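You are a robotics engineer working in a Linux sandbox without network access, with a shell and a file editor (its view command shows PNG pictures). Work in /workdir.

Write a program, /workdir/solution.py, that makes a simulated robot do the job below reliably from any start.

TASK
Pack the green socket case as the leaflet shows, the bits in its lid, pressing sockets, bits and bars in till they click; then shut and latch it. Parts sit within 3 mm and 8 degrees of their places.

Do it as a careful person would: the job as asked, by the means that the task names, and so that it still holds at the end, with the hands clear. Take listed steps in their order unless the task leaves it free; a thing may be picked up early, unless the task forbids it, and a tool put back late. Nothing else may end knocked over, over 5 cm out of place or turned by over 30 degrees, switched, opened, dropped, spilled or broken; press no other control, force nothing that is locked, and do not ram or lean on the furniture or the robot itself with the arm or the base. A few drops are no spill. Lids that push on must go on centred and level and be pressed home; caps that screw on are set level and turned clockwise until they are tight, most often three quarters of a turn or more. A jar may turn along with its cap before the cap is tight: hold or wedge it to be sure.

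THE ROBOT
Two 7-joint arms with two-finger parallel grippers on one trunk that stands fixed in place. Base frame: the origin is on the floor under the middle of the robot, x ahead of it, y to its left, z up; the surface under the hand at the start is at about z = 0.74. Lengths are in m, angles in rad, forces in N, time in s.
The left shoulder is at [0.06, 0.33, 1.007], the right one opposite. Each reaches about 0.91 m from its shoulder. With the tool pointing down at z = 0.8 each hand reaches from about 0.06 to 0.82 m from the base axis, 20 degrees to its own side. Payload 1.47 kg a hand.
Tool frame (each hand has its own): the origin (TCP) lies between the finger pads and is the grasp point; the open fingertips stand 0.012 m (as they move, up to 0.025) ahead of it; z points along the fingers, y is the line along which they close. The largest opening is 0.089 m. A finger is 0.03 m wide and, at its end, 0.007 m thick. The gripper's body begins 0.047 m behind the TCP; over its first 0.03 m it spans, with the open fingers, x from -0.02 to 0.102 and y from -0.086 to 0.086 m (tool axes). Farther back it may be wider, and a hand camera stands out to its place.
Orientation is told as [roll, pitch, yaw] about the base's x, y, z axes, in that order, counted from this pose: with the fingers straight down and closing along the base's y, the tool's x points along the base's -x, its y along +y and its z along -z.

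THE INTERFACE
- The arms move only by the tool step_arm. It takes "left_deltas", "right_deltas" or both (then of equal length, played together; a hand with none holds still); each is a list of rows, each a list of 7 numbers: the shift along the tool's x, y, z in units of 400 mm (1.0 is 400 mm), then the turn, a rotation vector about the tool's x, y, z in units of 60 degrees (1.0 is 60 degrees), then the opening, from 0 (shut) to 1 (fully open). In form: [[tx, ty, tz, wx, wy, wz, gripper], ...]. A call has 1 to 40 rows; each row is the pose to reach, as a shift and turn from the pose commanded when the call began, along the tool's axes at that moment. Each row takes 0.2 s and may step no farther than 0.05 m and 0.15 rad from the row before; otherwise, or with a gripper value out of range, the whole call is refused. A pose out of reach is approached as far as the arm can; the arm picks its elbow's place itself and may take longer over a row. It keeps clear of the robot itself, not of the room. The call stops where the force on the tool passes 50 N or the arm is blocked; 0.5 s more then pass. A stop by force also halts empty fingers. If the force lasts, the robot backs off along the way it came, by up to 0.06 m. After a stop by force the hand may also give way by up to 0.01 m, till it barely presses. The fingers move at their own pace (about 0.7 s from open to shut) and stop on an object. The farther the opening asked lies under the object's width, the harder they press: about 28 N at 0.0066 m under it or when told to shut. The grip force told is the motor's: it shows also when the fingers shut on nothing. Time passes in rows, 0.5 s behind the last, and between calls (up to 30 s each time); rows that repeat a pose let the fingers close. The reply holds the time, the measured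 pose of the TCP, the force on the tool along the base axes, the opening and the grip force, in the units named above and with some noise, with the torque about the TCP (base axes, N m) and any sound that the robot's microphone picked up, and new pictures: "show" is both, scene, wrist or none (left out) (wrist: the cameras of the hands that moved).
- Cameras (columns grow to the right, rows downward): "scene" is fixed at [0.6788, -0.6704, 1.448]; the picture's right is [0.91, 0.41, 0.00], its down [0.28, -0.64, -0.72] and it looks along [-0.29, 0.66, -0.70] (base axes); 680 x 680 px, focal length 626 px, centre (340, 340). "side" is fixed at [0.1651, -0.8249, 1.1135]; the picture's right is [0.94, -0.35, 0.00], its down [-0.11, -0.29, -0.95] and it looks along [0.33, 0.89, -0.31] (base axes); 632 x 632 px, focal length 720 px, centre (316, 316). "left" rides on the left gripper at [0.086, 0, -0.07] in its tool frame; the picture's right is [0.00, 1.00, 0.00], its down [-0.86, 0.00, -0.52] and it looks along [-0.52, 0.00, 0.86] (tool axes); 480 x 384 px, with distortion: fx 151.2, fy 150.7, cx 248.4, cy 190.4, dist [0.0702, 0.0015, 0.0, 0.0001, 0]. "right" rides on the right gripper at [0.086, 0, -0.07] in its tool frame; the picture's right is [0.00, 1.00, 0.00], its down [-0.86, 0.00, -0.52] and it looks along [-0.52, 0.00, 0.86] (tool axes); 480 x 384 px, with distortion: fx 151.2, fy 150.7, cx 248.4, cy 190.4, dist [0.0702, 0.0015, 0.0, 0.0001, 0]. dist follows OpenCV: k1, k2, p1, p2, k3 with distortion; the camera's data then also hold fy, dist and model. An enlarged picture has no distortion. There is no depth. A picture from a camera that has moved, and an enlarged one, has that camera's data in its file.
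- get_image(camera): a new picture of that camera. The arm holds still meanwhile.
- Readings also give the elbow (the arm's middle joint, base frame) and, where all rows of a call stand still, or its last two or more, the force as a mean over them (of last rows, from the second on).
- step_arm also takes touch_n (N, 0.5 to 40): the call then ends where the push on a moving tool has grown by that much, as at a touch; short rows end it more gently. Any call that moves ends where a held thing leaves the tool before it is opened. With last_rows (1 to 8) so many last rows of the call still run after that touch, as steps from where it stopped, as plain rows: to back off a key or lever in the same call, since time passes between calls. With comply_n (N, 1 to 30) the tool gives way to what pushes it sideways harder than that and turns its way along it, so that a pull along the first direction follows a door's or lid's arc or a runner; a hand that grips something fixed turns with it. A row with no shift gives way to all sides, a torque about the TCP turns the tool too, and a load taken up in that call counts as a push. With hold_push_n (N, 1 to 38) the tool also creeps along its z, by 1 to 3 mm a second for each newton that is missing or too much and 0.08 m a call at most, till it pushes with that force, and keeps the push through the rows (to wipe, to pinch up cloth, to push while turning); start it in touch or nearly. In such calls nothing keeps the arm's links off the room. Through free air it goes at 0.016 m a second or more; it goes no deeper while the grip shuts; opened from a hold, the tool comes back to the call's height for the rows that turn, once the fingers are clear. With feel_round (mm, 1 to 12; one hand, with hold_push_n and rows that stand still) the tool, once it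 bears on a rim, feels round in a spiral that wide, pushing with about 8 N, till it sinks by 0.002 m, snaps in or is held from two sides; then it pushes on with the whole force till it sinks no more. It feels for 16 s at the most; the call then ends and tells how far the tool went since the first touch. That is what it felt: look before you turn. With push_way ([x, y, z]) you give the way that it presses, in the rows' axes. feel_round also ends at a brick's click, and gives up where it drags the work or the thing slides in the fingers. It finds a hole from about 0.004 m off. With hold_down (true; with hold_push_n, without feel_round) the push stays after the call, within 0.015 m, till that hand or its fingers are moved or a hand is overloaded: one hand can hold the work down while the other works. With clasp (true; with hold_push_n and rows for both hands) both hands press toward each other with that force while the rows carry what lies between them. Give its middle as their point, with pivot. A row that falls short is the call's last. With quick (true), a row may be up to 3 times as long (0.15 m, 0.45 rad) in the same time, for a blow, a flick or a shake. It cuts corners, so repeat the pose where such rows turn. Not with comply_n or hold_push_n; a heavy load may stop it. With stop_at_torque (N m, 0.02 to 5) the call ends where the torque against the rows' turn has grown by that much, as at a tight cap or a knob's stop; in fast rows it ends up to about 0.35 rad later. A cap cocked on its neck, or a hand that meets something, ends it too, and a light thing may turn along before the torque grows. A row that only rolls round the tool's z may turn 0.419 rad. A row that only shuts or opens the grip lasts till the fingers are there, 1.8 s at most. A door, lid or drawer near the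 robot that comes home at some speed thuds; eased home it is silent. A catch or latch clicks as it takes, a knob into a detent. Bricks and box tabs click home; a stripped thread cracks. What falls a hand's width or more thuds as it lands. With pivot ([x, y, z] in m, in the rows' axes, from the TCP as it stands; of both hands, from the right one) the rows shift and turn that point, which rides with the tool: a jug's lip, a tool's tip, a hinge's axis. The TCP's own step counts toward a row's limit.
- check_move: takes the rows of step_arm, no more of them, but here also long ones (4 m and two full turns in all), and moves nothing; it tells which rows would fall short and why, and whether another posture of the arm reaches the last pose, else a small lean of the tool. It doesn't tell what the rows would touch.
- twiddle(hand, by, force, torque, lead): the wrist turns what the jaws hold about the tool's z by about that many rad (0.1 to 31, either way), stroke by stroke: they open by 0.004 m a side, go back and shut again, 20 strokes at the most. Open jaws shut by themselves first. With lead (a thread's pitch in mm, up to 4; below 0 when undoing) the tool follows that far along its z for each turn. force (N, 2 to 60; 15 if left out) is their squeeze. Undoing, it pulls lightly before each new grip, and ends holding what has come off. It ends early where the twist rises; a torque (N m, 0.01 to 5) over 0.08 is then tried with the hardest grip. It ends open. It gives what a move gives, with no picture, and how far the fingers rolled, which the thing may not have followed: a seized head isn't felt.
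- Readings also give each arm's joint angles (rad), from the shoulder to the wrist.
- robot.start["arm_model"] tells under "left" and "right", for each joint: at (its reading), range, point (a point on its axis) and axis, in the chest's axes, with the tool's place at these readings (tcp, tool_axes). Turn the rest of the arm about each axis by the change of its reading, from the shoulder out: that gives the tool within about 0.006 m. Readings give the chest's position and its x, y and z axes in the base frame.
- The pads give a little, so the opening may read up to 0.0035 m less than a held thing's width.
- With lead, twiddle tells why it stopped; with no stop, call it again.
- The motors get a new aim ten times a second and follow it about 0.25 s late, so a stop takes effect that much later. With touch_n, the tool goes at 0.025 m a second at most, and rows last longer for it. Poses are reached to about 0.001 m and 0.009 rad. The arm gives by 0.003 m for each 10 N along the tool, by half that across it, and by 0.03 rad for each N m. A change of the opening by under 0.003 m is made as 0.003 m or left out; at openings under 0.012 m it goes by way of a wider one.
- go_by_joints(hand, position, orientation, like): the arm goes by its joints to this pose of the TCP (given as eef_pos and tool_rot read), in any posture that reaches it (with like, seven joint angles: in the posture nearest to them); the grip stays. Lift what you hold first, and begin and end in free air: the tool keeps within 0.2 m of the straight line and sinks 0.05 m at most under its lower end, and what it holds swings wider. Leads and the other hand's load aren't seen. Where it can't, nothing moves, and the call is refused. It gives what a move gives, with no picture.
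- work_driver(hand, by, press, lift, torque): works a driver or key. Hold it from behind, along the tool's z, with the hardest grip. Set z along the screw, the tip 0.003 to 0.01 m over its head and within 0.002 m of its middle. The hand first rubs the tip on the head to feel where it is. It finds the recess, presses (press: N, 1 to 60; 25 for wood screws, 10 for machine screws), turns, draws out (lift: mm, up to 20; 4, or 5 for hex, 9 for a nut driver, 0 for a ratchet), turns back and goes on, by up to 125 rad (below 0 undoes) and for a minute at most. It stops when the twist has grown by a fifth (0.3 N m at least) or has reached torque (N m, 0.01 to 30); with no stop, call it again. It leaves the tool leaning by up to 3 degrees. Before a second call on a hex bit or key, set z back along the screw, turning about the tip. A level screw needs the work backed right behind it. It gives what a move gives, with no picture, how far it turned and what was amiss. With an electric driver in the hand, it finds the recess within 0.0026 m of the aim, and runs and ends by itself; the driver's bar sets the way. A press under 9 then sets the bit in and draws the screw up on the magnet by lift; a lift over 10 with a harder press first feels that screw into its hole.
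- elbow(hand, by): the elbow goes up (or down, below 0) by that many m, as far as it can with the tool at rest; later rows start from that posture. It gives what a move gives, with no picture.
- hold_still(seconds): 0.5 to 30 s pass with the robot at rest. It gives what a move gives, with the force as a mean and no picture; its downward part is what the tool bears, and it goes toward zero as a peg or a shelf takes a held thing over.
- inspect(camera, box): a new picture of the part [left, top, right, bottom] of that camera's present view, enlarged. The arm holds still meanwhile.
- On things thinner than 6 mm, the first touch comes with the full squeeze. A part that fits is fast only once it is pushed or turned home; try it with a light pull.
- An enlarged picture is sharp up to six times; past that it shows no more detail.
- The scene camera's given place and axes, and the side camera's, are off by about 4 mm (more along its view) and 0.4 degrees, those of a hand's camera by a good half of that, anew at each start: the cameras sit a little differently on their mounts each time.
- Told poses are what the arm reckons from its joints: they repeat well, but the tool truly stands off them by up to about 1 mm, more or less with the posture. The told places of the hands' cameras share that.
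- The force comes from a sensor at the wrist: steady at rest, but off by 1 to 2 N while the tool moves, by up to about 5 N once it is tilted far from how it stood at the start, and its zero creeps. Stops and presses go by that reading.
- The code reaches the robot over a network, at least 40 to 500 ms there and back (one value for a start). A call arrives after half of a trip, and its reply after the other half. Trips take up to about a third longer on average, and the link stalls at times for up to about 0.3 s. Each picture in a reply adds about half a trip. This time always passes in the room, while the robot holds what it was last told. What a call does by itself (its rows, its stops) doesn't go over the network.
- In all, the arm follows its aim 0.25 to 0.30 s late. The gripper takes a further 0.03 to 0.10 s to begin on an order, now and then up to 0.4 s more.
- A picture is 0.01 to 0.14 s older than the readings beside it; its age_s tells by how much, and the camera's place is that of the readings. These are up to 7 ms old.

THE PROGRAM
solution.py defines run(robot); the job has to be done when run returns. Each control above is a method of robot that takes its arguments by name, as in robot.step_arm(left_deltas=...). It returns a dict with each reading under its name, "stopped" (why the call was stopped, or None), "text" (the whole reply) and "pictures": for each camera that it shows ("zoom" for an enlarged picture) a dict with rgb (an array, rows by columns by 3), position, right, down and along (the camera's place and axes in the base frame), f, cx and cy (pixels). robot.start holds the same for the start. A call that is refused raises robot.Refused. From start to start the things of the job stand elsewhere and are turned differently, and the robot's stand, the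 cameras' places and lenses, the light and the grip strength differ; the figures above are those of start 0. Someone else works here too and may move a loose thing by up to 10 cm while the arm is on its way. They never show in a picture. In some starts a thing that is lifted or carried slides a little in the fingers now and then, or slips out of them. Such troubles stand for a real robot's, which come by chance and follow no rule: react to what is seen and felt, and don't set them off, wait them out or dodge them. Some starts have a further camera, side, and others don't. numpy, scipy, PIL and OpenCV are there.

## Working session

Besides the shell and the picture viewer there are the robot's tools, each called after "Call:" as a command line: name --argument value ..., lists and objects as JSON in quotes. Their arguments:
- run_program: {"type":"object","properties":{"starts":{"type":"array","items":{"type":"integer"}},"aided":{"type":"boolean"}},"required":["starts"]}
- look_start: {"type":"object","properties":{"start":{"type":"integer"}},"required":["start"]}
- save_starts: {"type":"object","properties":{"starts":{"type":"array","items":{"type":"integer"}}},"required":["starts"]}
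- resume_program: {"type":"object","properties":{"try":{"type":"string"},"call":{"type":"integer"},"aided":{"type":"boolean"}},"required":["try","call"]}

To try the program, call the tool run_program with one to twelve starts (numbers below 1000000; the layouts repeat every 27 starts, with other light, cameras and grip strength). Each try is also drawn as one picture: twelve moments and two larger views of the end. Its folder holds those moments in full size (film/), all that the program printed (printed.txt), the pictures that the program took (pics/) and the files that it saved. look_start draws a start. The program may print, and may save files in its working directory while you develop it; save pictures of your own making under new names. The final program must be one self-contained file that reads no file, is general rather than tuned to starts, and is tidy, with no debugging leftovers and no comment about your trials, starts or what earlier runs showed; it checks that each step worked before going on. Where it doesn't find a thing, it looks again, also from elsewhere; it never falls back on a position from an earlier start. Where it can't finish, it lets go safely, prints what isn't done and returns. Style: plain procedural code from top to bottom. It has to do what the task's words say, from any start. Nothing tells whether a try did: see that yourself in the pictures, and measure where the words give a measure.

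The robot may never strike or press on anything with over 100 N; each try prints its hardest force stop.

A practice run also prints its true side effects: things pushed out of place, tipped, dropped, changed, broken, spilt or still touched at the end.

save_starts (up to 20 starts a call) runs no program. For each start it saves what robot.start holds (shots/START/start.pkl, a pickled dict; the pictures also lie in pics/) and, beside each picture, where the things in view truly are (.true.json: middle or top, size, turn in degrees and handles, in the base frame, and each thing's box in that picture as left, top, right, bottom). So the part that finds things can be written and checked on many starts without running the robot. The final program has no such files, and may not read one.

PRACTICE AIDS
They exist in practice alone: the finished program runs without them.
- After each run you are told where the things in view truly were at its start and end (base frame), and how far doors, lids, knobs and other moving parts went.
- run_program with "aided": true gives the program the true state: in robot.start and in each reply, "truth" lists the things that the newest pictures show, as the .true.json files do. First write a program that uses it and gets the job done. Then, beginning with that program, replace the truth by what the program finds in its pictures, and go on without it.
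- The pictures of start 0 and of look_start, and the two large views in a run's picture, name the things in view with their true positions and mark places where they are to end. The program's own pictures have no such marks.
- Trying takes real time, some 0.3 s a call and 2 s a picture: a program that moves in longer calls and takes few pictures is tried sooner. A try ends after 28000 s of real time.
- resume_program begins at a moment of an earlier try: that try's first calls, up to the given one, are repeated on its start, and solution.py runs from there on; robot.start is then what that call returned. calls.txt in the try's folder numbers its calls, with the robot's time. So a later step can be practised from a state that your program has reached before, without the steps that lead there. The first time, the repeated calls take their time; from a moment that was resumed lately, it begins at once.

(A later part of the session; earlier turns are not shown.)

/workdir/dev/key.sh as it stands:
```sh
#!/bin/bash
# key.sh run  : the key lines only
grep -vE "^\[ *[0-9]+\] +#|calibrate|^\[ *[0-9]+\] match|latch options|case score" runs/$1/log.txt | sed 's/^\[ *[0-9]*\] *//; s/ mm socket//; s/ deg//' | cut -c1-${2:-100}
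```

```bash
cd /workdir && cat src/10_geometry.py src/20_arm.py src/75_seating.py
```

```text
"""Pack the socket case, then shut and latch it."""
import itertools
import time  #dev

import cv2
import numpy as np
from scipy import ndimage, optimize
from scipy.spatial.transform import Rotation

MM = 0.001
DEG = np.pi / 180
HANDS = ("left", "right")


class Setback(Exception):
    """A step did not work out; the caller looks again and starts it anew."""


# ---------------------------------------------------------------- geometry

UP = np.array([0.0, 0.0, 1.0])
DOWN = np.diag([-1.0, 1.0, -1.0, 1.0])


def shift(x=0.0, y=0.0, z=0.0):
    pose = np.eye(4)
    pose[:3, 3] = x, y, z
    return pose


def turn(x=0.0, y=0.0, z=0.0):
    pose = np.eye(4)
    pose[:3, :3] = cv2.Rodrigues(np.array([x, y, z], float))[0]
    return pose


def inverse(pose):
    return np.linalg.inv(pose)


def moved_to(pose, position):
    return shift(*(position - pose[:3, 3])) @ pose


def apply(pose, points):
    return np.asarray(points, float) @ pose[:3, :3].T + pose[:3, 3]


def rotation_vector(pose):
    return Rotation.from_matrix(pose[..., :3, :3]).as_rotvec()


def norm(vectors):
    return np.linalg.norm(vectors, axis=-1)


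def unit(vectors):
    return vectors / np.maximum(norm(vectors), 1e-12)[..., None]


def wrap(angle):
    return (angle + np.pi) % (2 * np.pi) - np.pi


def heading(vector):
    return np.arctan2(vector[1], vector[0])


def gap(a, b):
    """Distance and angle between two poses."""
    cosine = (np.sum(a[:3, :3] * b[:3, :3]) - 1) / 2
    return norm(a[:3, 3] - b[:3, 3]), np.arccos(np.clip(cosine, -1, 1))


def tool_pose(position, yaw, lean=(0.0, 0.0)):
    return shift(*position) @ turn(z=yaw) @ turn(lean[0], lean[1]) @ DOWN


def yaw_and_lean(pose):
    upright = pose @ DOWN
    yaw = np.arctan2(upright[1, 0] - upright[0, 1], upright[0, 0] + upright[1, 1])
    return yaw, rotation_vector(turn(z=-yaw) @ upright)[:2]


def line(start, end, pace=0.04, winding=0):
    """Tool poses from start to end, a row apart; winding adds whole turns about the vertical."""
    (yaw0, lean0), (yaw1, lean1) = yaw_and_lean(start), yaw_and_lean(end)
    sweep = wrap(yaw1 - yaw0) + 2 * np.pi * winding
    way = end[:3, 3] - start[:3, 3]
    rows = int(np.ceil(max(norm(way) / pace, np.hypot(sweep, 1.3 * norm(lean1 - lean0)) / 0.135, 1)))
    return [tool_pose(start[:3, 3] + t * way, yaw0 + t * sweep, lean0 + t * (lean1 - lean0))
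            for t in np.arange(1, rows + 1) / rows]


# ---------------------------------------------------------------- the arms

FULL_OPENING = 0.089
FELL_SHORT = "the arm fell short"


def tip_reach(opening):
    """How far the fingertips stand ahead of the TCP; they swing on links 55 mm long."""
    return np.sqrt(0.055 ** 2 - (opening / 2 - 0.009) ** 2) - 0.030


def listen(job, reply):
    sounds = " ".join(row for row in reply["text"].split("\n") if row.startswith("heard"))
    job["clicked"] |= "snap" in sounds or "click" in sounds


def note_readings(job, reply):
    for hand in HANDS:
        arm = job[hand]
        pose = shift(*reply[hand + "_eef_pos"])
        pose[:3, :3] = Rotation.from_euler("xyz", reply[hand + "_tool_rot"]).as_matrix()
        arm["pose"] = pose @ DOWN
        arm["joints"] = np.array(reply[hand + "_joint angles"], float)
        arm["force"] = np.array(reply[hand + "_ft_force"], float)
        arm["width"] = float(reply[hand + "_gripper_width"])
        arm["squeeze"] = float(reply[hand + "_grasp_force"])


def forward(arm, joints):
    """Tool poses, joint places and joint axes for a batch of joint angles."""
    model = arm["model"]
    rotation = np.tile(arm["chest"][:3, :3], (len(joints), 1, 1))
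    offset = np.tile(arm["chest"][:3, 3], (len(joints), 1))
    places, axes = [], []
    for point, axis, angle in zip(model["point"], unit(model["axis"]), (joints - model["at"]).T):
        places.append(rotation @ point + offset)
        axes.append(rotation @ axis)
        rotation = rotation @ Rotation.from_rotvec(angle[:, None] * axis).as_matrix()
        offset = places[-1] - rotation @ point
    poses = np.tile(np.eye(4), (len(joints), 1, 1))
    poses[:, :3, :3] = rotation @ model["tool_axes"].T
    poses[:, :3, 3] = rotation @ model["tcp"] + offset
    return poses, np.stack(places, 1), np.stack(axes, 1)


def solve_joints(arm, joints, goals, rounds):
    """Least-motion inverse kinematics: the joints, what is left of the error, and the joint places."""
    for _ in range(rounds + 1):
        poses, places, axes = forward(arm, joints)
        error = np.hstack([goals[:, :3, 3] - poses[:, :3, 3],
                           0.3 * rotation_vector(goals[:, :3, :3] @ poses[:, :3, :3].transpose(0, 2, 1))])
        if norm(error).max() < 0.5 * MM:
            break
        columns = np.concatenate([np.cross(axes, poses[:, None, :3, 3] - places), 0.3 * axes], 2)
        square = columns.transpose(0, 2, 1) @ columns + 1e-4 * np.eye(6)
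        step = (columns @ np.linalg.solve(square, error[..., None]))[..., 0]
        joints = joints + step / np.maximum(np.abs(step).max(1, keepdims=True) / 0.4, 1)
    return joints, norm(error), places


def shoulder(arm):
    return apply(arm["chest"], arm["model"]["point"][0])


def easy_postures(arm, goals):
    """The elbow-up joints for each goal, reached from a posture that faces it."""
    outward = goals[:, :3, 3] - 0.25 * goals[:, :3, 2] - shoulder(arm)
    bearing = heading(outward.T)
    upright = goals @ DOWN
    yaw = np.arctan2(upright[:, 1, 0] - upright[:, 0, 1], upright[:, 0, 0] + upright[:, 1, 1])
    sense = np.sign(arm["model"]["axis"][0][2])
    seeds = np.tile([0.0, 0.2, 0.0, 1.9, 0.0, 1.04, 0.0], (len(goals), 1))
    seeds[:, 0] = sense * bearing
    seeds[:, 6] = sense * wrap(bearing - yaw + np.pi)
    joints, error, places = solve_joints(arm, seeds, goals, 14)
    joints[:, 6] = wrap(joints[:, 6])
    return joints, error, places


def slack(arm, joints, error):
    """How far postures are from the joints' ends and from a stretched elbow, in rad; below 0 if out of reach."""
    low, high = arm["model"]["range"].T
    room = np.minimum(joints - low, high - joints)
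    room[:, 3] = np.minimum(joints[:, 3] - 0.45, 2 * (high[3] - joints[:, 3]) + 0.05)
    return np.where(error < 2 * MM, room.min(1), -1.0)


def arm_line(arm, tools):
    """Points along the arm, from the shoulder to the fingers, with the tool at each of these poses."""
    places = np.concatenate([easy_postures(arm, tools)[2], tools[:, None, :3, 3]], axis=1)
    return np.linspace(places[:, :-1], places[:, 1:], 8).reshape(-1, 3)


def row_to(arm, pose):
    change = inverse(arm["aim"]) @ pose
    return [*map(float, change[:3, 3] / 0.4), *map(float, rotation_vector(change) / (60 * DEG)),
            arm["opening"] / FULL_OPENING]


def play(job, hand, poses, opening=None, **options):
    """Send the tool through the poses, a row each. Returns why it stopped, or None."""
    arm = job[hand]
    if opening is not None:
        arm["opening"] = float(np.clip(opening, 0, FULL_OPENING))
    for first in range(0, len(poses), 40):
        rows = [row_to(arm, pose) for pose in poses[first:first + 40]]
        reply = job["robot"].step_arm(**{hand + "_deltas": rows}, **options)
        note_readings(job, reply)
        listen(job, reply)
        arm["aim"] = poses[first + len(rows) - 1]
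        distance, angle = gap(arm["aim"], arm["pose"])
        log_move(job, hand, reply, len(rows), options)  #dev
        fell_short = distance - 1.2 * MM * norm(arm["force"]) > 6 * MM or angle > 0.1
        if reply["stopped"] or fell_short:
            arm["aim"] = arm["pose"] if angle > 0.02 else moved_to(arm["aim"], arm["pose"][:3, 3])
        if arm["part"] and arm["width"] < 0.003:
            arm["part"]["last at"], arm["part"] = arm["pose"][:3, 3], None
            raise Setback("it has slipped out of the fingers")
        if reply["stopped"] or fell_short:
            return reply["stopped"] or FELL_SHORT
    return None


def give(arm, direction):
    """Where to aim, per metre of over-travel, so that the springy arm pushes purely along the direction."""
    poses, places, axes = forward(arm, arm["joints"][None])
    columns = np.cross(axes[0], apply(poses[0], [0, 0, 0.025]) - places[0])
    way = columns.T @ columns @ direction
    return 0.3 * direction + 0.7 * way / (way @ direction)


# ---------------------------------------------------------------- seating parts in the case

# How far over its seat a part may first touch and still be in line with it.
FIRST_TOUCH = {"socket": 10.5 * MM, "bar": 9.5 * MM, "ratchet": 5.5 * MM, "bit": 3 * MM}


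def fingertips(arm):
    return apply(arm["pose"], (0, 0, tip_reach(0)))


def push_step(arm, direction, distance, correction):
    """The aim that pushes a little harder along the direction and takes the sideways part of the correction."""
    way = give(arm, direction) if -arm["force"] @ direction > 3 else direction
    return shift(*(distance * way + correction - direction * (correction @ direction))) @ arm["aim"]


def press_down(job, hand, most, lowest):
    """Press straight down from a touch till there is a click, the force is reached or the tool is that low."""
    arm = job[hand]
    touched = fingertips(arm)
    for _ in range(18):
        if job["clicked"] or arm["force"][2] > most or arm["pose"][2, 3] < lowest:
            break
        distance = 0.004 if arm["force"][2] < most / 3 else 0.0025
        if play(job, hand, [push_step(arm, -UP, distance, 0.7 * (touched - fingertips(arm)))]):
            break
    ease_off(job, hand)


def seat_spot(part):
    return part["seat"][:3, 3] * (1, 1, 0)


def line_up(job, hand, in_case, ahead):
    """Bring the held part just over its seat by sight. Returns the tool's pose with the part in the seat."""
    arm = job[hand]
    part = arm["part"]
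    for _ in range(5):
        track_case(job, hand, seat_spot(part), 0.07 if part["length"] < 0.07 else 0.1)
        sight_held(job, hand)
        goal = job["case"] @ in_case
        tool = carried(goal, goal @ arm["hold"], job["case"] @ shift(ahead) @ part["seat"])
        if gap(tool, goal)[0] > 0.012 or gap(tool, goal)[1] > 15 * DEG or wall_room(job, tool[None])[0] < 0.004:
            raise Setback(f"the {part['name']} has slid in the fingers")
        over = shift(z=0.018) @ tool
        if gap(over, arm["pose"])[0] < 0.004:
            return tool
        if norm((over - arm["pose"])[:2, 3]) > 0.015:
            travel(job, hand, over)
        else:
            settle(job, hand, over)
    raise Setback(f"the {part['name']} does not line up with its seat")


def touch_down(job, hand, tool, start):
    """Lower the held part from that height till it touches, anew if the arm has strayed. Returns how high it is."""
    arm = job[hand]
    for _ in range(4):
        settle(job, hand, shift(z=start) @ tool)
        feel(job, hand, shift(z=-0.002) @ tool, 3)
        strayed = (arm["pose"] - tool)[:3, 3]
        log("contact", arm["part"]["name"], fmt(job["case"][:3, :3].T @ strayed))  #dev
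        if norm(strayed[:2]) < 0.7 * MM or strayed[2] < 0.007:
            break
    return strayed[2]


def sits_on_peg(job, hand):
    """Whether the held socket stands upright over its peg."""
    arm = job[hand]
    track_case(job, hand, seat_spot(arm["part"]), 0.07)
    sight_held(job, hand)
    pose, seat = arm["pose"] @ arm["hold"], job["case"] @ arm["part"]["seat"]
    log("on peg", fmt(job["case"][:3, :3].T @ (pose - seat)[:3, 3]), "%.1f deg" % (skew(pose, seat) / DEG))  #dev
    return norm((pose - seat)[:2, 3]) < 0.003 and skew(pose, seat) < 10 * DEG


def lay_in(job, hand, goal):
    """Lay the held part into its seat, or start a socket on its peg, and let go."""
    arm = job[hand]
    part, in_case = arm["part"], inverse(job["case"]) @ goal
    travel(job, hand, goal)
    for attempt in range(3):
        tool = line_up(job, hand, in_case, (0.5 + attempt) * MM if part["kind"] == "bit" else 0)
        job["clicked"] = False
        is_in = touch_down(job, hand, tool, 0.012 if part["kind"] == "socket" else 0.015) < FIRST_TOUCH[part["kind"]]
        if is_in and part["kind"] == "socket":
            press_down(job, hand, 14, tool[2, 3] + 0.0048)
            is_in = job["clicked"] or sits_on_peg(job, hand)
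        if is_in and part["kind"] == "bit" and not job["clicked"]:
            to_back_stop = -(2.5 + attempt) * MM * job["case"][:3, 0]
            glide(job, hand, shift(*to_back_stop) @ arm["aim"], pace=0.001)
            ease_off(job, hand)
        if is_in:
            return release(job, hand, 0.003 if part["kind"] == "bar" else 0.002)
        glide(job, hand, shift(z=0.018) @ arm["aim"], pace=0.005)
    raise Setback(f"the {part['name']} does not go into its seat")


def lean_on_peg(job, hand, socket):
    """How far the top of a socket that stands loosely on its peg lies off the peg's line."""
    foot = job["case"] @ shift(*seat_spot(socket)[:2], 0.012)
    view = photograph(job, hand, part_solid(socket, job["case"] @ socket["seat"], 22))
    leaning = [foot @ turn(*lean) @ turn(y=-90 * DEG) @ shift(0.014)
               for angle in (0.1, 0.3, 0.5) for lean in ring(0, angle, 8)]
    pose, score = fit([view], socket["model"], leaning, (1, 1, 0.7, 4, 4, 0), hidden=finger_solids(view), rounds=16)
    log("lean", fmt(pose[:2, 0], 1 / DEG, 0), "%.2f" % score)  #dev
    dump(job, "lean", view=view, name=socket["name"], pose=pose, score=score)  #dev
    if score < 0.45:
        socket["pose"] = None
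        raise Setback(f"the {socket['name']} has fallen off its peg")
    return (apply(pose, (socket["length"] / 2, 0, 0)) - foot[:3, 3])[:2]


def feel_top(job, hand, part, along, up, aside=np.zeros(2)):
    """Set the shut fingertips on that spot of the part, and draw it over its place if it leans aside.
    Returns how far it stands over its place in the seat."""
    arm = job[hand]
    x, y = apply(job["case"] @ part["seat"], (along, 0, 0))[:2] + aside
    tool = tool_pose((x, y, TABLE + part["seat"][2, 3] + up + tip_reach(0)), yaw_and_lean(arm["aim"])[0])
    glide(job, hand, raised(arm["aim"], tool[2, 3] + 0.014), pace=0.015)
    glide(job, hand, shift(z=0.014) @ tool, pace=0.015)
    play(job, hand, [arm["aim"]], 0)
    if not feel(job, hand, shift(z=-0.005) @ tool, 4):
        raise Setback(f"the {part['name']} is not under the fingers")
    if norm(aside) > 0.003:
        bearing_down = shift(z=-0.003) @ arm["aim"]
        follow(job, hand, [bearing_down] * 3 + line(bearing_down, shift(*-aside) @ bearing_down, 0.0015))
    log("top at", fmt(arm["pose"][2, 3] - tool[2, 3]))  #dev
    return arm["pose"][2, 3] - tool[2, 3]


def press_socket(job, hand, socket):
    """Press the socket down its peg with the fingertips till it clicks, each time that it stands straight."""
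    for _ in range(5):
        if job["clicked"]:
            break
        height = feel_top(job, hand, socket, 0, socket["length"] / 2, lean_on_peg(job, hand, socket))
        if height < 0.007 or height < 0.0105 and norm(lean_on_peg(job, hand, socket)) < 0.003:
            press_down(job, hand, 40, job[hand]["pose"][2, 3] - height - 0.005)
    return job["clicked"]


def press_into_clips(job, hand, part):
    """Press a bit or bar down with the fingertips till it clicks, unless it lies too high to be in line."""
    end = part["length"] / 2
    places = [(-0.016, 0.0086)] if part["kind"] == "bit" else [(0, 0.006), (0.012 - end, 0.0085), (end - 0.02, 0.006)]
    for along, up in places:
        height = 0 if job["clicked"] else feel_top(job, hand, part, along, up)
        if job["clicked"] or height > 0.005:
            break
        press_down(job, hand, 40, job[hand]["pose"][2, 3] - height - 0.005)
    return job["clicked"]


def rub_home(job, hand, ratchet):
    """Rub the ratchet's head round with the fingertips till it has sunk into its ring; tells whether it has."""
    for widest in (0.003, 0.004, 0.005, 0.006, None):
        height = feel_top(job, hand, ratchet, -0.0855, 0.013)
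        if height < 0.0022 or widest is None:
            return height < 0.0022
        bearing_down = shift(z=-0.0025) @ job[hand]["aim"]
        spiral = [aside for radius in np.arange(0.001, widest + 1e-4, 0.001) for aside in ring(0, radius, 8)]
        play(job, hand, [shift(*aside) @ bearing_down for aside in [(0, 0), *spiral, (0, 0)]])


def lies_in_seat(job, hand, part):
    """Whether the part is seen to lie in its seat."""
    track_case(job, hand, seat_spot(part), 0.1)
    seat = job["case"] @ part["seat"]
    view = photograph(job, hand, part_solid(part, seat, 12))
    pose, score = fit([view], part["model"], [seat] * 12, (2, 2, 0.7, 0.7, 0.7, 1.5), hidden=finger_solids(view))
    log("seated", part["name"], fmt((inverse(job["case"]) @ pose - part["seat"])[:3, 3]), "%.1f deg %.2f" % (skew(pose, seat) / DEG, score))  #dev
    dump(job, "seated", view=view, name=part["name"], pose=pose, score=score)  #dev
    return score > 0.45 and gap(pose, seat)[0] < 0.003 and skew(pose, seat) < 3 * DEG


def seat_part(job, hand, goal):
    """Lay the held part into its seat and press it home; the ratchet only lies there."""
    part = job[hand]["part"]
    lay_in(job, hand, goal)
    part["pose"] = job["case"] @ part["seat"]
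    bring_home = {"socket": press_socket, "ratchet": rub_home}.get(part["kind"], press_into_clips)
    part["seated"] = bring_home(job, hand, part)
    rise(job, hand)
    log("=====", part["name"], "clicked", part["seated"])  #dev
    if not part["seated"]:
        raise Setback(f"the {part['name']} has not gone home")
```

```bash
cd /workdir; cat src/40_things.py
```

```text
# ---------------------------------------------------------------- the things of the job, in mm
# A part's x runs along it: toward a socket's hexagon, a bit's or bar's tip, the ratchet's handle.
# The case's origin is on the table under the middle of its tray, with x toward the hinge.

SOCKETS = [(10, "red", 17), (11, "orange", 18), (12, "yellow", 18.5), (13, "green", 19),
           (14, "blue", 20.5), (15, "purple", 22), (17, "pink", 24), (19, "white", 26)]
BITS = ["red", "orange", "yellow", "green", "blue", "purple", "white"]
PEGS = [110.1, 79.85, 49.3, 18.4, -12.55, -43.9, -75.4, -107.2]
BIT_CLIPS = [105, 70, 35, 0, -35, -70, -105]


def band(x0, x1, radius, colour):
    rims = [hoop(x0, radius, 2), hoop(x1, radius, 2)]
    if colour == "white":
        return np.vstack([*rims, hoop((x0 + x1) / 2, radius, 2, colour),
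                          *[flanks(x0, x1, 0.6 * radius, -2, stray, 4) for stray in ("cloth", "shell")]])
    inside = [hoop(x, radius, 1.5, colour, count=12) for x in (x0 + 1, (x0 + x1) / 2, x1 - 1)]
    beside = [hoop(x, radius, -1.5, colour, count=12) for x in (x0 - 1.2, x1 + 1.2)]
    return np.vstack([*rims, *inside, *beside, flanks(x0, x1, radius + 1.2, -2, colour, 4)])


def socket_model(size, colour, radius):
    return np.vstack([flanks(-14, 14, radius, 3), band(-3, 10.7, radius, colour),
                      hoop(-14.3, radius, 1), hoop(14.3, radius, 1),
                      hoop(-15, radius - 0.6, 1, face=-1), hoop(15, radius - 0.6, 1.5, face=1),
                      hoop(-15, 3, 0.5, "dark", -1, 6), hoop(-15, 5.2, 0.7, face=-1),
                      hoop(15, 0.53 * size, 0.7, face=1)])


def bit_model(colour):
    return np.vstack([flanks(-24, 0, 8.6, 3), band(-16, -1, 8.6, colour), hoop(-24.3, 8.5, 1.5),
                      hoop(-25, 7.9, 0.5, face=-1), hoop(-25, 3, 0.3, "dark", -1, 6),
                      flanks(7, 13, 3.6, 0.7, count=3), flanks(15, 22, 2.7, 0.7, count=3),
                      flanks(8, 23, 1, 1.5, "dark", 5), flanks(12, 23, 7, -0.7, "dark", 3)])


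def bar_model(length):
    end = length / 2
    outline = [flanks(1 - end, 18 - end, 8.5, 2.5), flanks(21 - end, 23 - end, 7.2, 0.5, count=2),
               flanks(27 - end, -5, 5.7, end / 60), flanks(-3, 11, 6, 0.5, count=4),
               flanks(14, end - 13, 5.7, end / 50), flanks(end - 9, end - 1, 4.9, 0.8, count=3)]
    crosswise = [hoop(0.5 - end, 8.4, 2.5), hoop(-end, 7.9, 0.5, face=-1), hoop(-end, 3, 0.3, "dark", -1, 6),
                 hoop(25.2 - end, 5.7, 1.5), hoop(-4, 5.9, 1), hoop(12, 5.9, 1.2), hoop(end - 11.7, 5.6, 2),
                 hoop(end - 0.3, 4.9, 2)]
    not_there = [*[flanks(-end, end, 1.5, -2, stray) for stray in ("dark", "cloth", "shell")],
                 flanks(end + 7, end + 18, 5.7, -1, count=4), flanks(-end - 18, -end - 7, 5.7, -1, count=4)]
    return np.vstack(outline + crosswise + not_there)


def ratchet_model():
    handle = np.vstack([flanks(22, 92, 9.7, 2, count=10), flanks(22, 92, 5, 1, "dark"), hoop(14.5, 10.4, 2, "red"),
                        hoop(11.4, 10.4, 1.5), hoop(17.9, 10.4, 1.5)])
    handle[:, 2] -= 3.3 * MM
    return np.vstack([handle, circle((-85.5, 0, 3), 15.7, 1.5), circle((-85.5, 0, 3.5), 11.7, 2),
                      marks(ring((-85.5, 0, 3.5), 9.5), 1, "dark"),
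                      *[stroke((-55, y, -1), (8, y, -1), 0.7, 10) for y in (-5.7, 5.7)]])


def model_on_table(part, pose):
    """The part on the table, where a standing socket is little more than a ring that hides the cloth."""
    if part["kind"] == "socket" and is_upright(pose):
        return np.vstack([part["model"], hoop(15, part["width"] / MM / 2 - 1.5, -2, "cloth", 1, 12)])
    return part["model"]


def model_in_case(part):
    """The part against the case's dark floor, where its bare metal stands out and its dark stretches don't."""
    model, radius, end = part["model"], part["width"] / MM / 2, part["length"] / MM / 2
    if part["kind"] == "bar":
        bare = [flanks(2 - end, end - 2, 2, 6, "chrome", 12), flanks(2 - end, 16 - end, 6.5, 1.5, "chrome", 4)]
    elif part["kind"] == "ratchet":
        bare = [flanks(-70, 8, 1.5, 5, "chrome", 12)]
    else:
        places, front = ((-12, -9, -6, 12.7), 15) if part["kind"] == "socket" else ((-23, -20.5, -18), 1)
        bare = [hoop(x, radius, 5 / len(places), "chrome", count=12) for x in places]
        bare += [hoop(-end, radius - 2, 1.25, "chrome", -1, 12), hoop(front, radius - 1.5, 1.25, "chrome", 1, 12)]
        if part["colour"] == "white":
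            bare += [flanks(2 - end, front - 2, radius + 1.5, -7, "chrome"),
                     flanks(-end - 3, front + 3, 0.9 * radius, -4, "chrome", 2)]
    return np.vstack([model[model[:, 10] != LAYERS.index("dark")], *bare])


def seat_marks(part):
    """What shows at a part's place in the case: the part itself, or what is printed there."""
    x, y, _ = part["seat"][:3, 3] / MM
    end, half = part["length"] / MM / 2, part["width"] / MM / 2
    if part["seated"]:
        return placed(part["model"][part["model"][:, 11] > 0], part["seat"], 0.04 if part["kind"] == "bit" else 0.2)
    if part["kind"] == "socket":
        disc = marks(ring((x, y, 5), half - 0.5, 6), 0.7, part["colour"])
        return np.vstack([circle((x, y, 5), half + 1.6, 1.5), disc])
    if part["kind"] == "bit":
        return frame(157, 181, y - 3.7, y + 3.7, 5, 0.7, 2)
    stretches = [(6.2, 55, -15), (10.2, -23, -80)] if part["kind"] == "ratchet" else [(5.7, y + end - 26, y - end + 30)]
    rows = [stroke((x + side, y0, 5), (x + side, y1, 5), 0.5) for half, y0, y1 in stretches for side in (half, -half)]
    return np.vstack([*rows, stroke((x - 4, y - end, 5), (x + 4, y - end, 5), 0.3, 2)])


def case_model(parts):
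    rows = [patch(np.linspace(-55, 215, 10), (-133, 133), 27, 1, "shell"),
            patch((-72, 72, 84, 228), np.linspace(-110, 110, 6), 27, 1, "shell"), *map(seat_marks, parts)]
    for y, colour in zip(BIT_CLIPS, BITS):
        rows += [frame(99.7, 119.7, y - 15, y + 15, 5, 1.5), patch((101.5, 118), (y - 10, y + 10), 5, 0.7, colour)]
    for side, (inset, z) in itertools.product((1, -1), [(1.1, 27), (9.5, 5)]):
        x, y = 78 + side * (153 - inset), side * (136 - inset)
        rows += [stroke((middle - 50, y, z), (middle + 50, y, z), 0.4, 6, (0, -side, 0)) for middle in (0, 156)]
        if x < 0 or z == 5:
            rows += [stroke((x, -110, z), (x, 110, z), 0.8, 12, (-side, 0, 0.3))]
    return np.vstack(rows)


def shut_case_model():
    """The green top of the lid and its yellow and black label."""
    return np.vstack([frame(-34, 38, -75, 75, 54.5, 8, 10), stroke((-8, -70, 54.5), (-8, 70, 54.5), 2, 10),
                      patch((-5, 35), np.linspace(-71, 71, 6), 54.5, 1.5, "yellow"),
                      patch(np.linspace(-60, 60, 5), (-120, -80, 80, 120), 54, 2, "shell")])


def finger_model(opening):
    tip, rows = tip_reach(opening) / MM, []
    for side in (1, -1):
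        pad, plate, back = side * (opening / MM / 2 + np.array([0, 2, 6.2]))
        rows += [stroke((-15, pad, tip - 30), (-15, pad, tip - 6), 1, 10),
                 stroke((-10, pad, tip - 1), (10, pad, tip - 1), 1, 10),
                 stroke((16, back, tip - 16), (16, back, tip - 5), 1, 10),
                 stroke((15, plate, tip - 1.4), (15, back, tip - 1.4), 0.7)]
    return np.vstack(rows)


def new_part(name, kind, colour, model, length, width, rest, seat, facing, slope=0.0):
    """rest and slope tell how it lies on the table, seat and facing how it sits in the case."""
    return {"name": name, "kind": kind, "colour": colour, "model": model, "length": length * MM, "width": width * MM,
            "rest": shift(z=rest * MM) @ turn(y=slope * DEG), "seat": shift(*np.multiply(seat, MM)) @ facing,
            "pose": None, "score": 0, "last at": None, "seated": False, "failed grips": [], "not at": []}


def leaflet_parts():
    """The parts in the order in which the leaflet packs them."""
    upright, rightward = turn(y=-90 * DEG), turn(z=-90 * DEG)
    parts = [new_part(f"{size} mm socket", "socket", colour, socket_model(size, colour, width / 2),
                      30, width, width / 2, (47, y, 20), upright) for (size, colour, width), y in zip(SOCKETS, PEGS)]
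    parts += [new_part("long bar", "bar", "white", bar_model(150), 150, 17, 7.25, (-3, 47, 16), rightward, 1.3),
              new_part("short bar", "bar", "white", bar_model(75), 75, 17, 7.45, (-3, -82.1, 16), rightward, 3.5),
              new_part("ratchet", "ratchet", "red", ratchet_model(), 203, 26, 13, (-47, -6, 19), rightward)]
    return parts + [new_part(f"{colour} bit", "bit", colour, bit_model(colour), 50, 17.3, 8.6, (156, y, 17), np.eye(4))
                    for colour, y in zip(BITS, BIT_CLIPS)]


def box_corners(low, high):
    return np.array(list(itertools.product(*zip(low, high)))) * MM


def finger_solids(view):
    """The fingers that stand in a view, by their corners."""
    tip, half = tip_reach(view["width"]) / MM, view["width"] / MM / 2
    boxes = [box_corners((-17, half - 1, tip - 45), (17, half + 7.5, tip + 1)),
             box_corners((-9, half, tip - 60), (9, half + 15, tip - 6))]
    return [apply(view["tool"], corners * (1, side, 1)) for corners in boxes for side in (1, -1)]


def part_solid(part, pose, margin=1.5):
    """The corners of a prism round the part."""
    spokes = np.roll(ring(0, part["width"] / 2 + margin * MM), 1, axis=1)
    end = np.array([part["length"] / 2 + margin * MM, 0, 0])
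    return apply(pose, np.vstack([spokes - end, spokes + end]))


def known_solids(job):
    return [part_solid(part, part["pose"], 5) for part in job["parts"] if part["pose"] is not None]


def off_case(case, point):
    """How far the point lies outside the open case; below 0 if inside."""
    x, y, _ = apply(inverse(case), point)
    return max(abs(x - 0.078) - 0.153, abs(y) - 0.136)


def is_upright(pose):
    return abs(pose[2, 0]) > 0.7


def is_aloft(part, pose):
    """Whether the part at that pose is off the table: in the case, or leaning on it."""
    return pose[2, 3] > TABLE + (part["length"] / 2 if is_upright(pose) else part["rest"][2, 3]) + 0.1 * MM


def may_hide(case, view, point):
    """Whether the case can stand between the camera and a point beside it."""
    x, y, _ = apply(inverse(case), [view["camera"][:3, 3], point]).T
    return not (x.max() < -0.075 or x.min() > 0.266 or y.max() < -0.136 or y.min() > 0.136)


def case_solids(case):
    """The open case, the tabs on its lid and its latch flap, by their corners."""
    boxes = [((-76, -137, 0), (234, 137, 28)), ((234, -96, 10), (240, 96, 28)), ((234, -25, 20), (266, 25, 34))]
    return [apply(case, box_corners(low, high)) for low, high in boxes]


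def look_alikes(job, part):
    """What could be taken for the part in the case: the white label for its bit, the row of sockets for a bar."""
    if part["name"] == "white bit":
        return [apply(job["case"], box_corners((98, BIT_CLIPS[-1] - 17, 5), (122, BIT_CLIPS[-1] + 17, 5)))]
    return [part_solid(each, each["pose"], 0) for each in job["parts"]
            if part["kind"] == "bar" and each["kind"] == "socket" and each["seated"]]
```

```bash
cd /workdir && bash dev/key.sh 034_start288 150 | head -90
```

```text
survey (516.8 -44.4 740.0) []
--- move 10 left (0 -35) cost 3.3 (616.0 256.0 755.0)
sight 10 (-0.1 1.1 0.0) 0.7 0.73
held 10 (-0.6 -0.1 0.3) 1.0 0.70
put down at (-0.4)
--- move 10 left (0 0) cost 0.0 seat
sight 10 (-0.4 0.3 0.0) 0.0 0.74
case (1.6 2.1 0.2) -0.2 0.78
held 10 (0.6 0.1 0.1) 0.4 0.75
case (-0.2 0.1 0.2) 0.3 0.77
held 10 (-0.0 -0.0 -0.1) 0.0 0.73
contact 10 (0.2 -0.2 6.8)
case (-1.6 1.2 0.9) 0.3 0.73
held 10 (-0.1 0.1 0.1) 0.3 0.75
on peg (0.1 -0.9 2.9) 0.2
===== 10 clicked True
--- move 11 right (-0 55) cost 3.5 (520.0 144.0 755.0)
sight 11 (-1.6 -0.1 0.0) 1.0 0.67
held 11 (0.3 0.3 0.3) 0.2 0.62
put down at (0.1)
--- move 11 left (0 0) cost 0.0 seat
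sight 11 (2.4 -0.5 0.0) 0.0 0.67
case (0.9 -0.8 1.0) 0.0 0.70
held 11 (0.4 0.1 0.2) 0.7 0.67
case (-0.1 -0.3 0.6) -0.0 0.65
held 11 (-0.0 -0.2 0.1) 0.2 0.66
contact 11 (0.0 -0.2 6.8)
case (0.0 0.2 0.6) -0.1 0.68
held 11 (-0.4 0.1 0.2) 0.3 0.69
on peg (0.0 -0.8 4.9) 0.6
lean (0 -0) 0.72
top at (6.4)
===== 11 clicked True
--- move 12 left (-0 -35) cost 3.3 (552.0 256.0 755.0)
sight 12 (-0.7 0.4 0.0) 1.4 0.69
held 12 (-0.0 -0.1 0.1) 0.6 0.68
put down at (0.3)
--- move 12 left (0 0) cost 0.0 seat
sight 12 (-0.2 -0.7 0.0) 0.0 0.75
case (-0.6 0.3 0.3) -0.1 0.80
held 12 (-0.1 0.0 -0.0) 0.5 0.77
case (0.3 0.1 0.3) 0.1 0.79
held 12 (0.1 -0.1 -0.1) 0.1 0.78
contact 12 (0.3 -0.3 7.1)
case (-0.1 -0.2 -0.0) -0.2 0.76
held 12 (-0.2 0.0 -0.0) 0.8 0.78
on peg (-0.1 -0.1 7.3) 0.4
lean (-1 0) 0.77
top at (7.2)
lean (2 0) 0.75
===== 12 clicked True
--- move 13 left (0 -35) cost 3.4 (536.0 256.0 755.0)
sight 13 (-0.6 0.4 0.0) 0.2 0.64
!!!!! the fingers did not close on the 13
survey (516.3 -43.4 740.0) []
search 13 (78 0 20) (52 39 39) 0.00
search 13 (15 0 20) (-3 -5 20) 0.30
search 13 (78 56 20) (47 56 45) 0.43
search 13 (15 56 20) (42 82 38) 0.41
search 13 (78 -56 20) (107 -94 14) 0.48
search 13 (15 -56 20) (43 -98 16) 0.39
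search 13 (141 0 20) (109 4 27) 0.34
search 13 (-48 0 20) (-48 0 20) 0.00
search 13 (78 112 20) (45 85 35) 0.41
search 13 (15 112 20) (48 108 38) 0.39
search 13 (141 56 20) (110 17 22) 0.00
search 13 (-48 56 20) (-79 73 47) 0.00
search 13 (141 -56 20) (111 -96 13) 0.49
search 13 (-48 -56 20) (-49 -28 12) 0.39
search 13 (141 112 20) (113 109 17) 0.41
search 13 (-48 112 20) (-86 100 46) 0.00
search 13 (78 -112 20) (44 -109 10) 0.47
search 13 (15 -112 20) (47 -103 13) 0.49
search 13 (204 0 20) (203 28 23) 0.26
search 13 (141 -112 20) (108 -101 15) 0.49
search 13 (-48 -112 20) (-76 -139 43) 0.36
search 13 (204 56 20) (212 44 12) 0.28
search 13 (204 -56 20) (202 -16 19) 0.53
search 13 (204 112 20) (220 126 25) 0.39
search 13 (204 -112 20) (206 -73 16) 0.41
--- move 13 right (-0 55) cost 3.4 (504.0 240.0 755.0)
sight 13 (-0.3 1.2 0.0) 0.8 0.75
held 13 (0.6 0.1 0.3) 0.9 0.71
!!!!! it has slipped out of the fingers
survey (516.2 -43.8 740.0) []
search 13 (15 112 20) (41 86 41) 0.38
search 13 (-48 112 20) (-81 101 41) 0.00
search 13 (78 112 20) (46 85 38) 0.39
search 13 (141 112 20) (110 105 19) 0.42
search 13 (15 56 20) (48 67 21) 0.00
```

```bash
cd /workdir && for r in runs/03[0234]_start*; do grep -h '!!!!!' $r/log.txt | sed 's/.*!!!!! //' | sed -E 's/(the )?[0-9]+ mm socket/S/; s/(the )?(red|orange|yellow|green|blue|purple|white) bit/B/; s/(the )?(long|short) bar/BAR/' | cut -c1-70 | sort -u; done | sort | uniq -c | sort -rn; cat exp/drop1.py exp/res.py; sed -n 1,80p src/80_closing.py
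```

```text
     21 it has slipped out of the fingers
     10 the fingers did not close on S
      7 S is not where it was
      4 the right hand was stopped: the arm fell short
      3 there is no bare table where the part was to be put down
      3 BAR is not where it was
      3 B does not go into its seat
      2 the left hand was stopped: the arm fell short
      2 the latch flap is not between the fingers
      2 the fingers did not close on BAR
      2 the fingers did not close on B
      2 the case is not where it was
      1 the right hand was stopped: stopped in row 1 (right hand): the held th
      1 the right hand was stopped: stopped in row 1 (right hand): the force o
      1 the ratchet is not where it was
      1 the left hand was stopped: stopped in row 2 (left hand): the held thin
      1 the latch flap is out of reach
      1 the fingers met something over S
      1 the fingers met something over B
      1 S has slid in the fingers
      1 S has not gone home
      1 BAR has slid in the fingers
      1 BAR has not gone home
      1 B is not where it was
      1 B has not gone home


real_seat_part = seat_part
DROP = np.random.default_rng(int(time.time() * 1000) % 100000)


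def seat_part(job, hand, goal):
    arm = job[hand]
    part = arm["part"]
    if part.get("dropped"):
        return real_seat_part(job, hand, goal)
    part["dropped"] = True
    start, spot = arm["aim"], goal
    if DROP.random() < 0.7:
        ways = [pose for pose in line(start, raised(goal), 0.005) if off_case(job["case"], pose[:3, 3]) < 0.03]
        spot = ways[DROP.integers(len(ways))]
    travel(job, hand, spot)
    log("DROP", part["name"], fmt(apply(inverse(job["case"]), arm["pose"][:3, 3])))
    release(job, hand, 0.003)
    play(job, hand, [arm["aim"]] * 5)
    part["last at"] = arm["pose"][:3, 3]
    raise Setback("dropped")


def print(*a):
    pass


def run(robot):
    job = begin(Counting(robot))
    parts = job["parts"]
    for part in [parts[DROP.integers(8)], *parts[8:11], parts[-1]]:
        pack(job, part)
        log("RESULT", part["name"], part["seated"])


def resumed(robot, kfile):
    import pickle
    robot = Counting(robot)
    job = pickle.load(open("/workdir/runs/" + kfile, "rb"))
    models = {p["name"]: p["model"] for p in leaflet_parts()}
    for p in job["parts"]:
        p["model"] = models[p["name"]]
    job["robot"] = robot
    note_readings(job, robot.hold_still(seconds=0.5))
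    for hand in HANDS:
        arm = job[hand]
        arm["aim"], arm["opening"] = arm["pose"], min(arm["width"], FULL_OPENING)
        arm["lens"]["rgb"] = np.zeros((384, 480, 3), np.uint8)
    return job


# ---------------------------------------------------------------- shutting and latching the case

def on_flap(case, lid, fold, point):
    """A point of the latch flap, in mm from its pivot, with the lid swung and the flap folded up by these degrees."""
    pivot = case @ shift(0.078, 0, 0.027) @ turn(y=-lid * DEG) @ shift(0.158, 0, -0.0045)
    return apply(pivot @ turn(y=-fold * DEG), np.multiply(point, MM))


def lid_strokes(case, yaw, pitch, first_roll):
    """Tool poses that fold the flap up in two strokes, swing the lid over by it, and lower the lid on one finger."""
    def tool(point, roll, opening, depth, aside):
        depth = (depth - 11 * np.sin(abs(pitch) * DEG)) / np.cos(pitch * DEG)
        stance = tool_pose((aside * MM, 0, 0), yaw * DEG, (0, pitch * DEG))
        return moved_to(case, point) @ turn(y=-roll * DEG) @ stance @ shift(z=depth * MM - tip_reach(opening * MM))

    folds = [(20, -5), (20, 0), *[(fold, 2) for fold in range(20, 51, 5)], (50, -6), (30, -1),
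             *[(fold, 0) for fold in range(35, 76, 5)]]
    fold_up = [tool(on_flap(case, 0, fold, (27.5, 0, -5.5)), first_roll, 48, 13 - 0.4 * first_roll, -24 - press)
               for fold, press in folds]
    rolls = [(lid, np.interp(lid, (30, 140), (first_roll, 52))) for lid in range(0, 141, 4)]
    swing_over = [tool(on_flap(case, lid, min(78, 93 + roll - lid), (25, 0, 0)), roll, 10, 10, 0)
                  for lid, roll in rolls]
    lower = [tool(on_flap(case, lid, -3, (25, 0, 4.5)), 52, 22, 10, 11)
             for lid in [*range(140, 174, 2), *np.arange(174, 182, 0.5)]]
    return fold_up, swing_over, lower


def lid_stance(job, case):
    """The hand and the stance with which the lid is shut most easily, and the cost."""
    options = []
    for stance in itertools.product((90, -90), (0, 20, -20, 35, -35), (0, 6, 12)):
        poses = np.array([pose for poses in lid_strokes(case, *stance) for pose in poses[::6]])
        room = clearance(room_blocks(job), poses, gripper_balls(0.048)).min()
        for hand in HANDS:
            cost = strain(room, reach(job, hand, poses).min(), 0.005) + abs(stance[1]) / 20 + stance[2] / 12
            options.append((cost, hand, stance))
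    return min(options)


def lid_in_reach(job, case):
    return lid_stance(job, case)[0] < 5


def clips_in_reach(job, case):
    clips = [np.array([case @ tool_pose((0.158, y * MM, 0.036), yaw) for y in BIT_CLIPS]) for yaw in (0, np.pi)]
    usable = [(reach(job, hand, tools) > 0.15) & (wall_room(job, tools) > 0.015) for hand in HANDS for tools in clips]
    return np.any(usable, axis=0).all()


def clear_way(job, distance):
    """Put aside the loose parts that lie where the case is to be drawn."""
    swept = [block(job["case"], (-80 - distance / MM, -140, 0), (-76, 140, 40))]
    for part in job["parts"] * 3:
        pose = part["pose"]
        if pose is None or is_aloft(part, pose):
            continue
        if distance_to(swept, part_balls(part, pose)[:, :3]).min() < part["width"] / 2:
            ways = [way for way in ways_to_put_down(job, part, pose, usable_grips(job, part, pose, 0), 0)
                    if distance_to(swept, way["rest"][:3, 3]) > part["length"]]
            if ways and take(job, part, ways[0]):
                put_down(job, ways[0]["hand"], ways[0])


def draw_case(job, suits):
    """If the case does not stand so that it suits the next step, draw it nearer by the wall at its hinge."""
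    farthest = min(job["case"][0, 3] - job["room"]["cloth"][0][0] - 0.06, 0.13)
    distance = next((step for step in np.arange(0, farthest, 0.011) if suits(job, job["case"] @ shift(-step))), 0)
    if distance > 0:
        clear_way(job, distance)
        hand, behind_wall = hand_by(job, job["case"]), tool_pose((0.107, 0, 0.017 + tip_reach(0.08)), 0)
        log("--- draw", distance)  #dev
        for _ in range(2):
            travel(job, hand, job["case"] @ behind_wall, 0.08)
            track_case(job, hand, (0.107, 0, 0), 0.1)
        tool = job["case"] @ behind_wall
        settle(job, hand, shift(z=0.025) @ tool)
        if feel(job, hand, tool, 5):
            raise Setback("the fingers met something in the lid")
```

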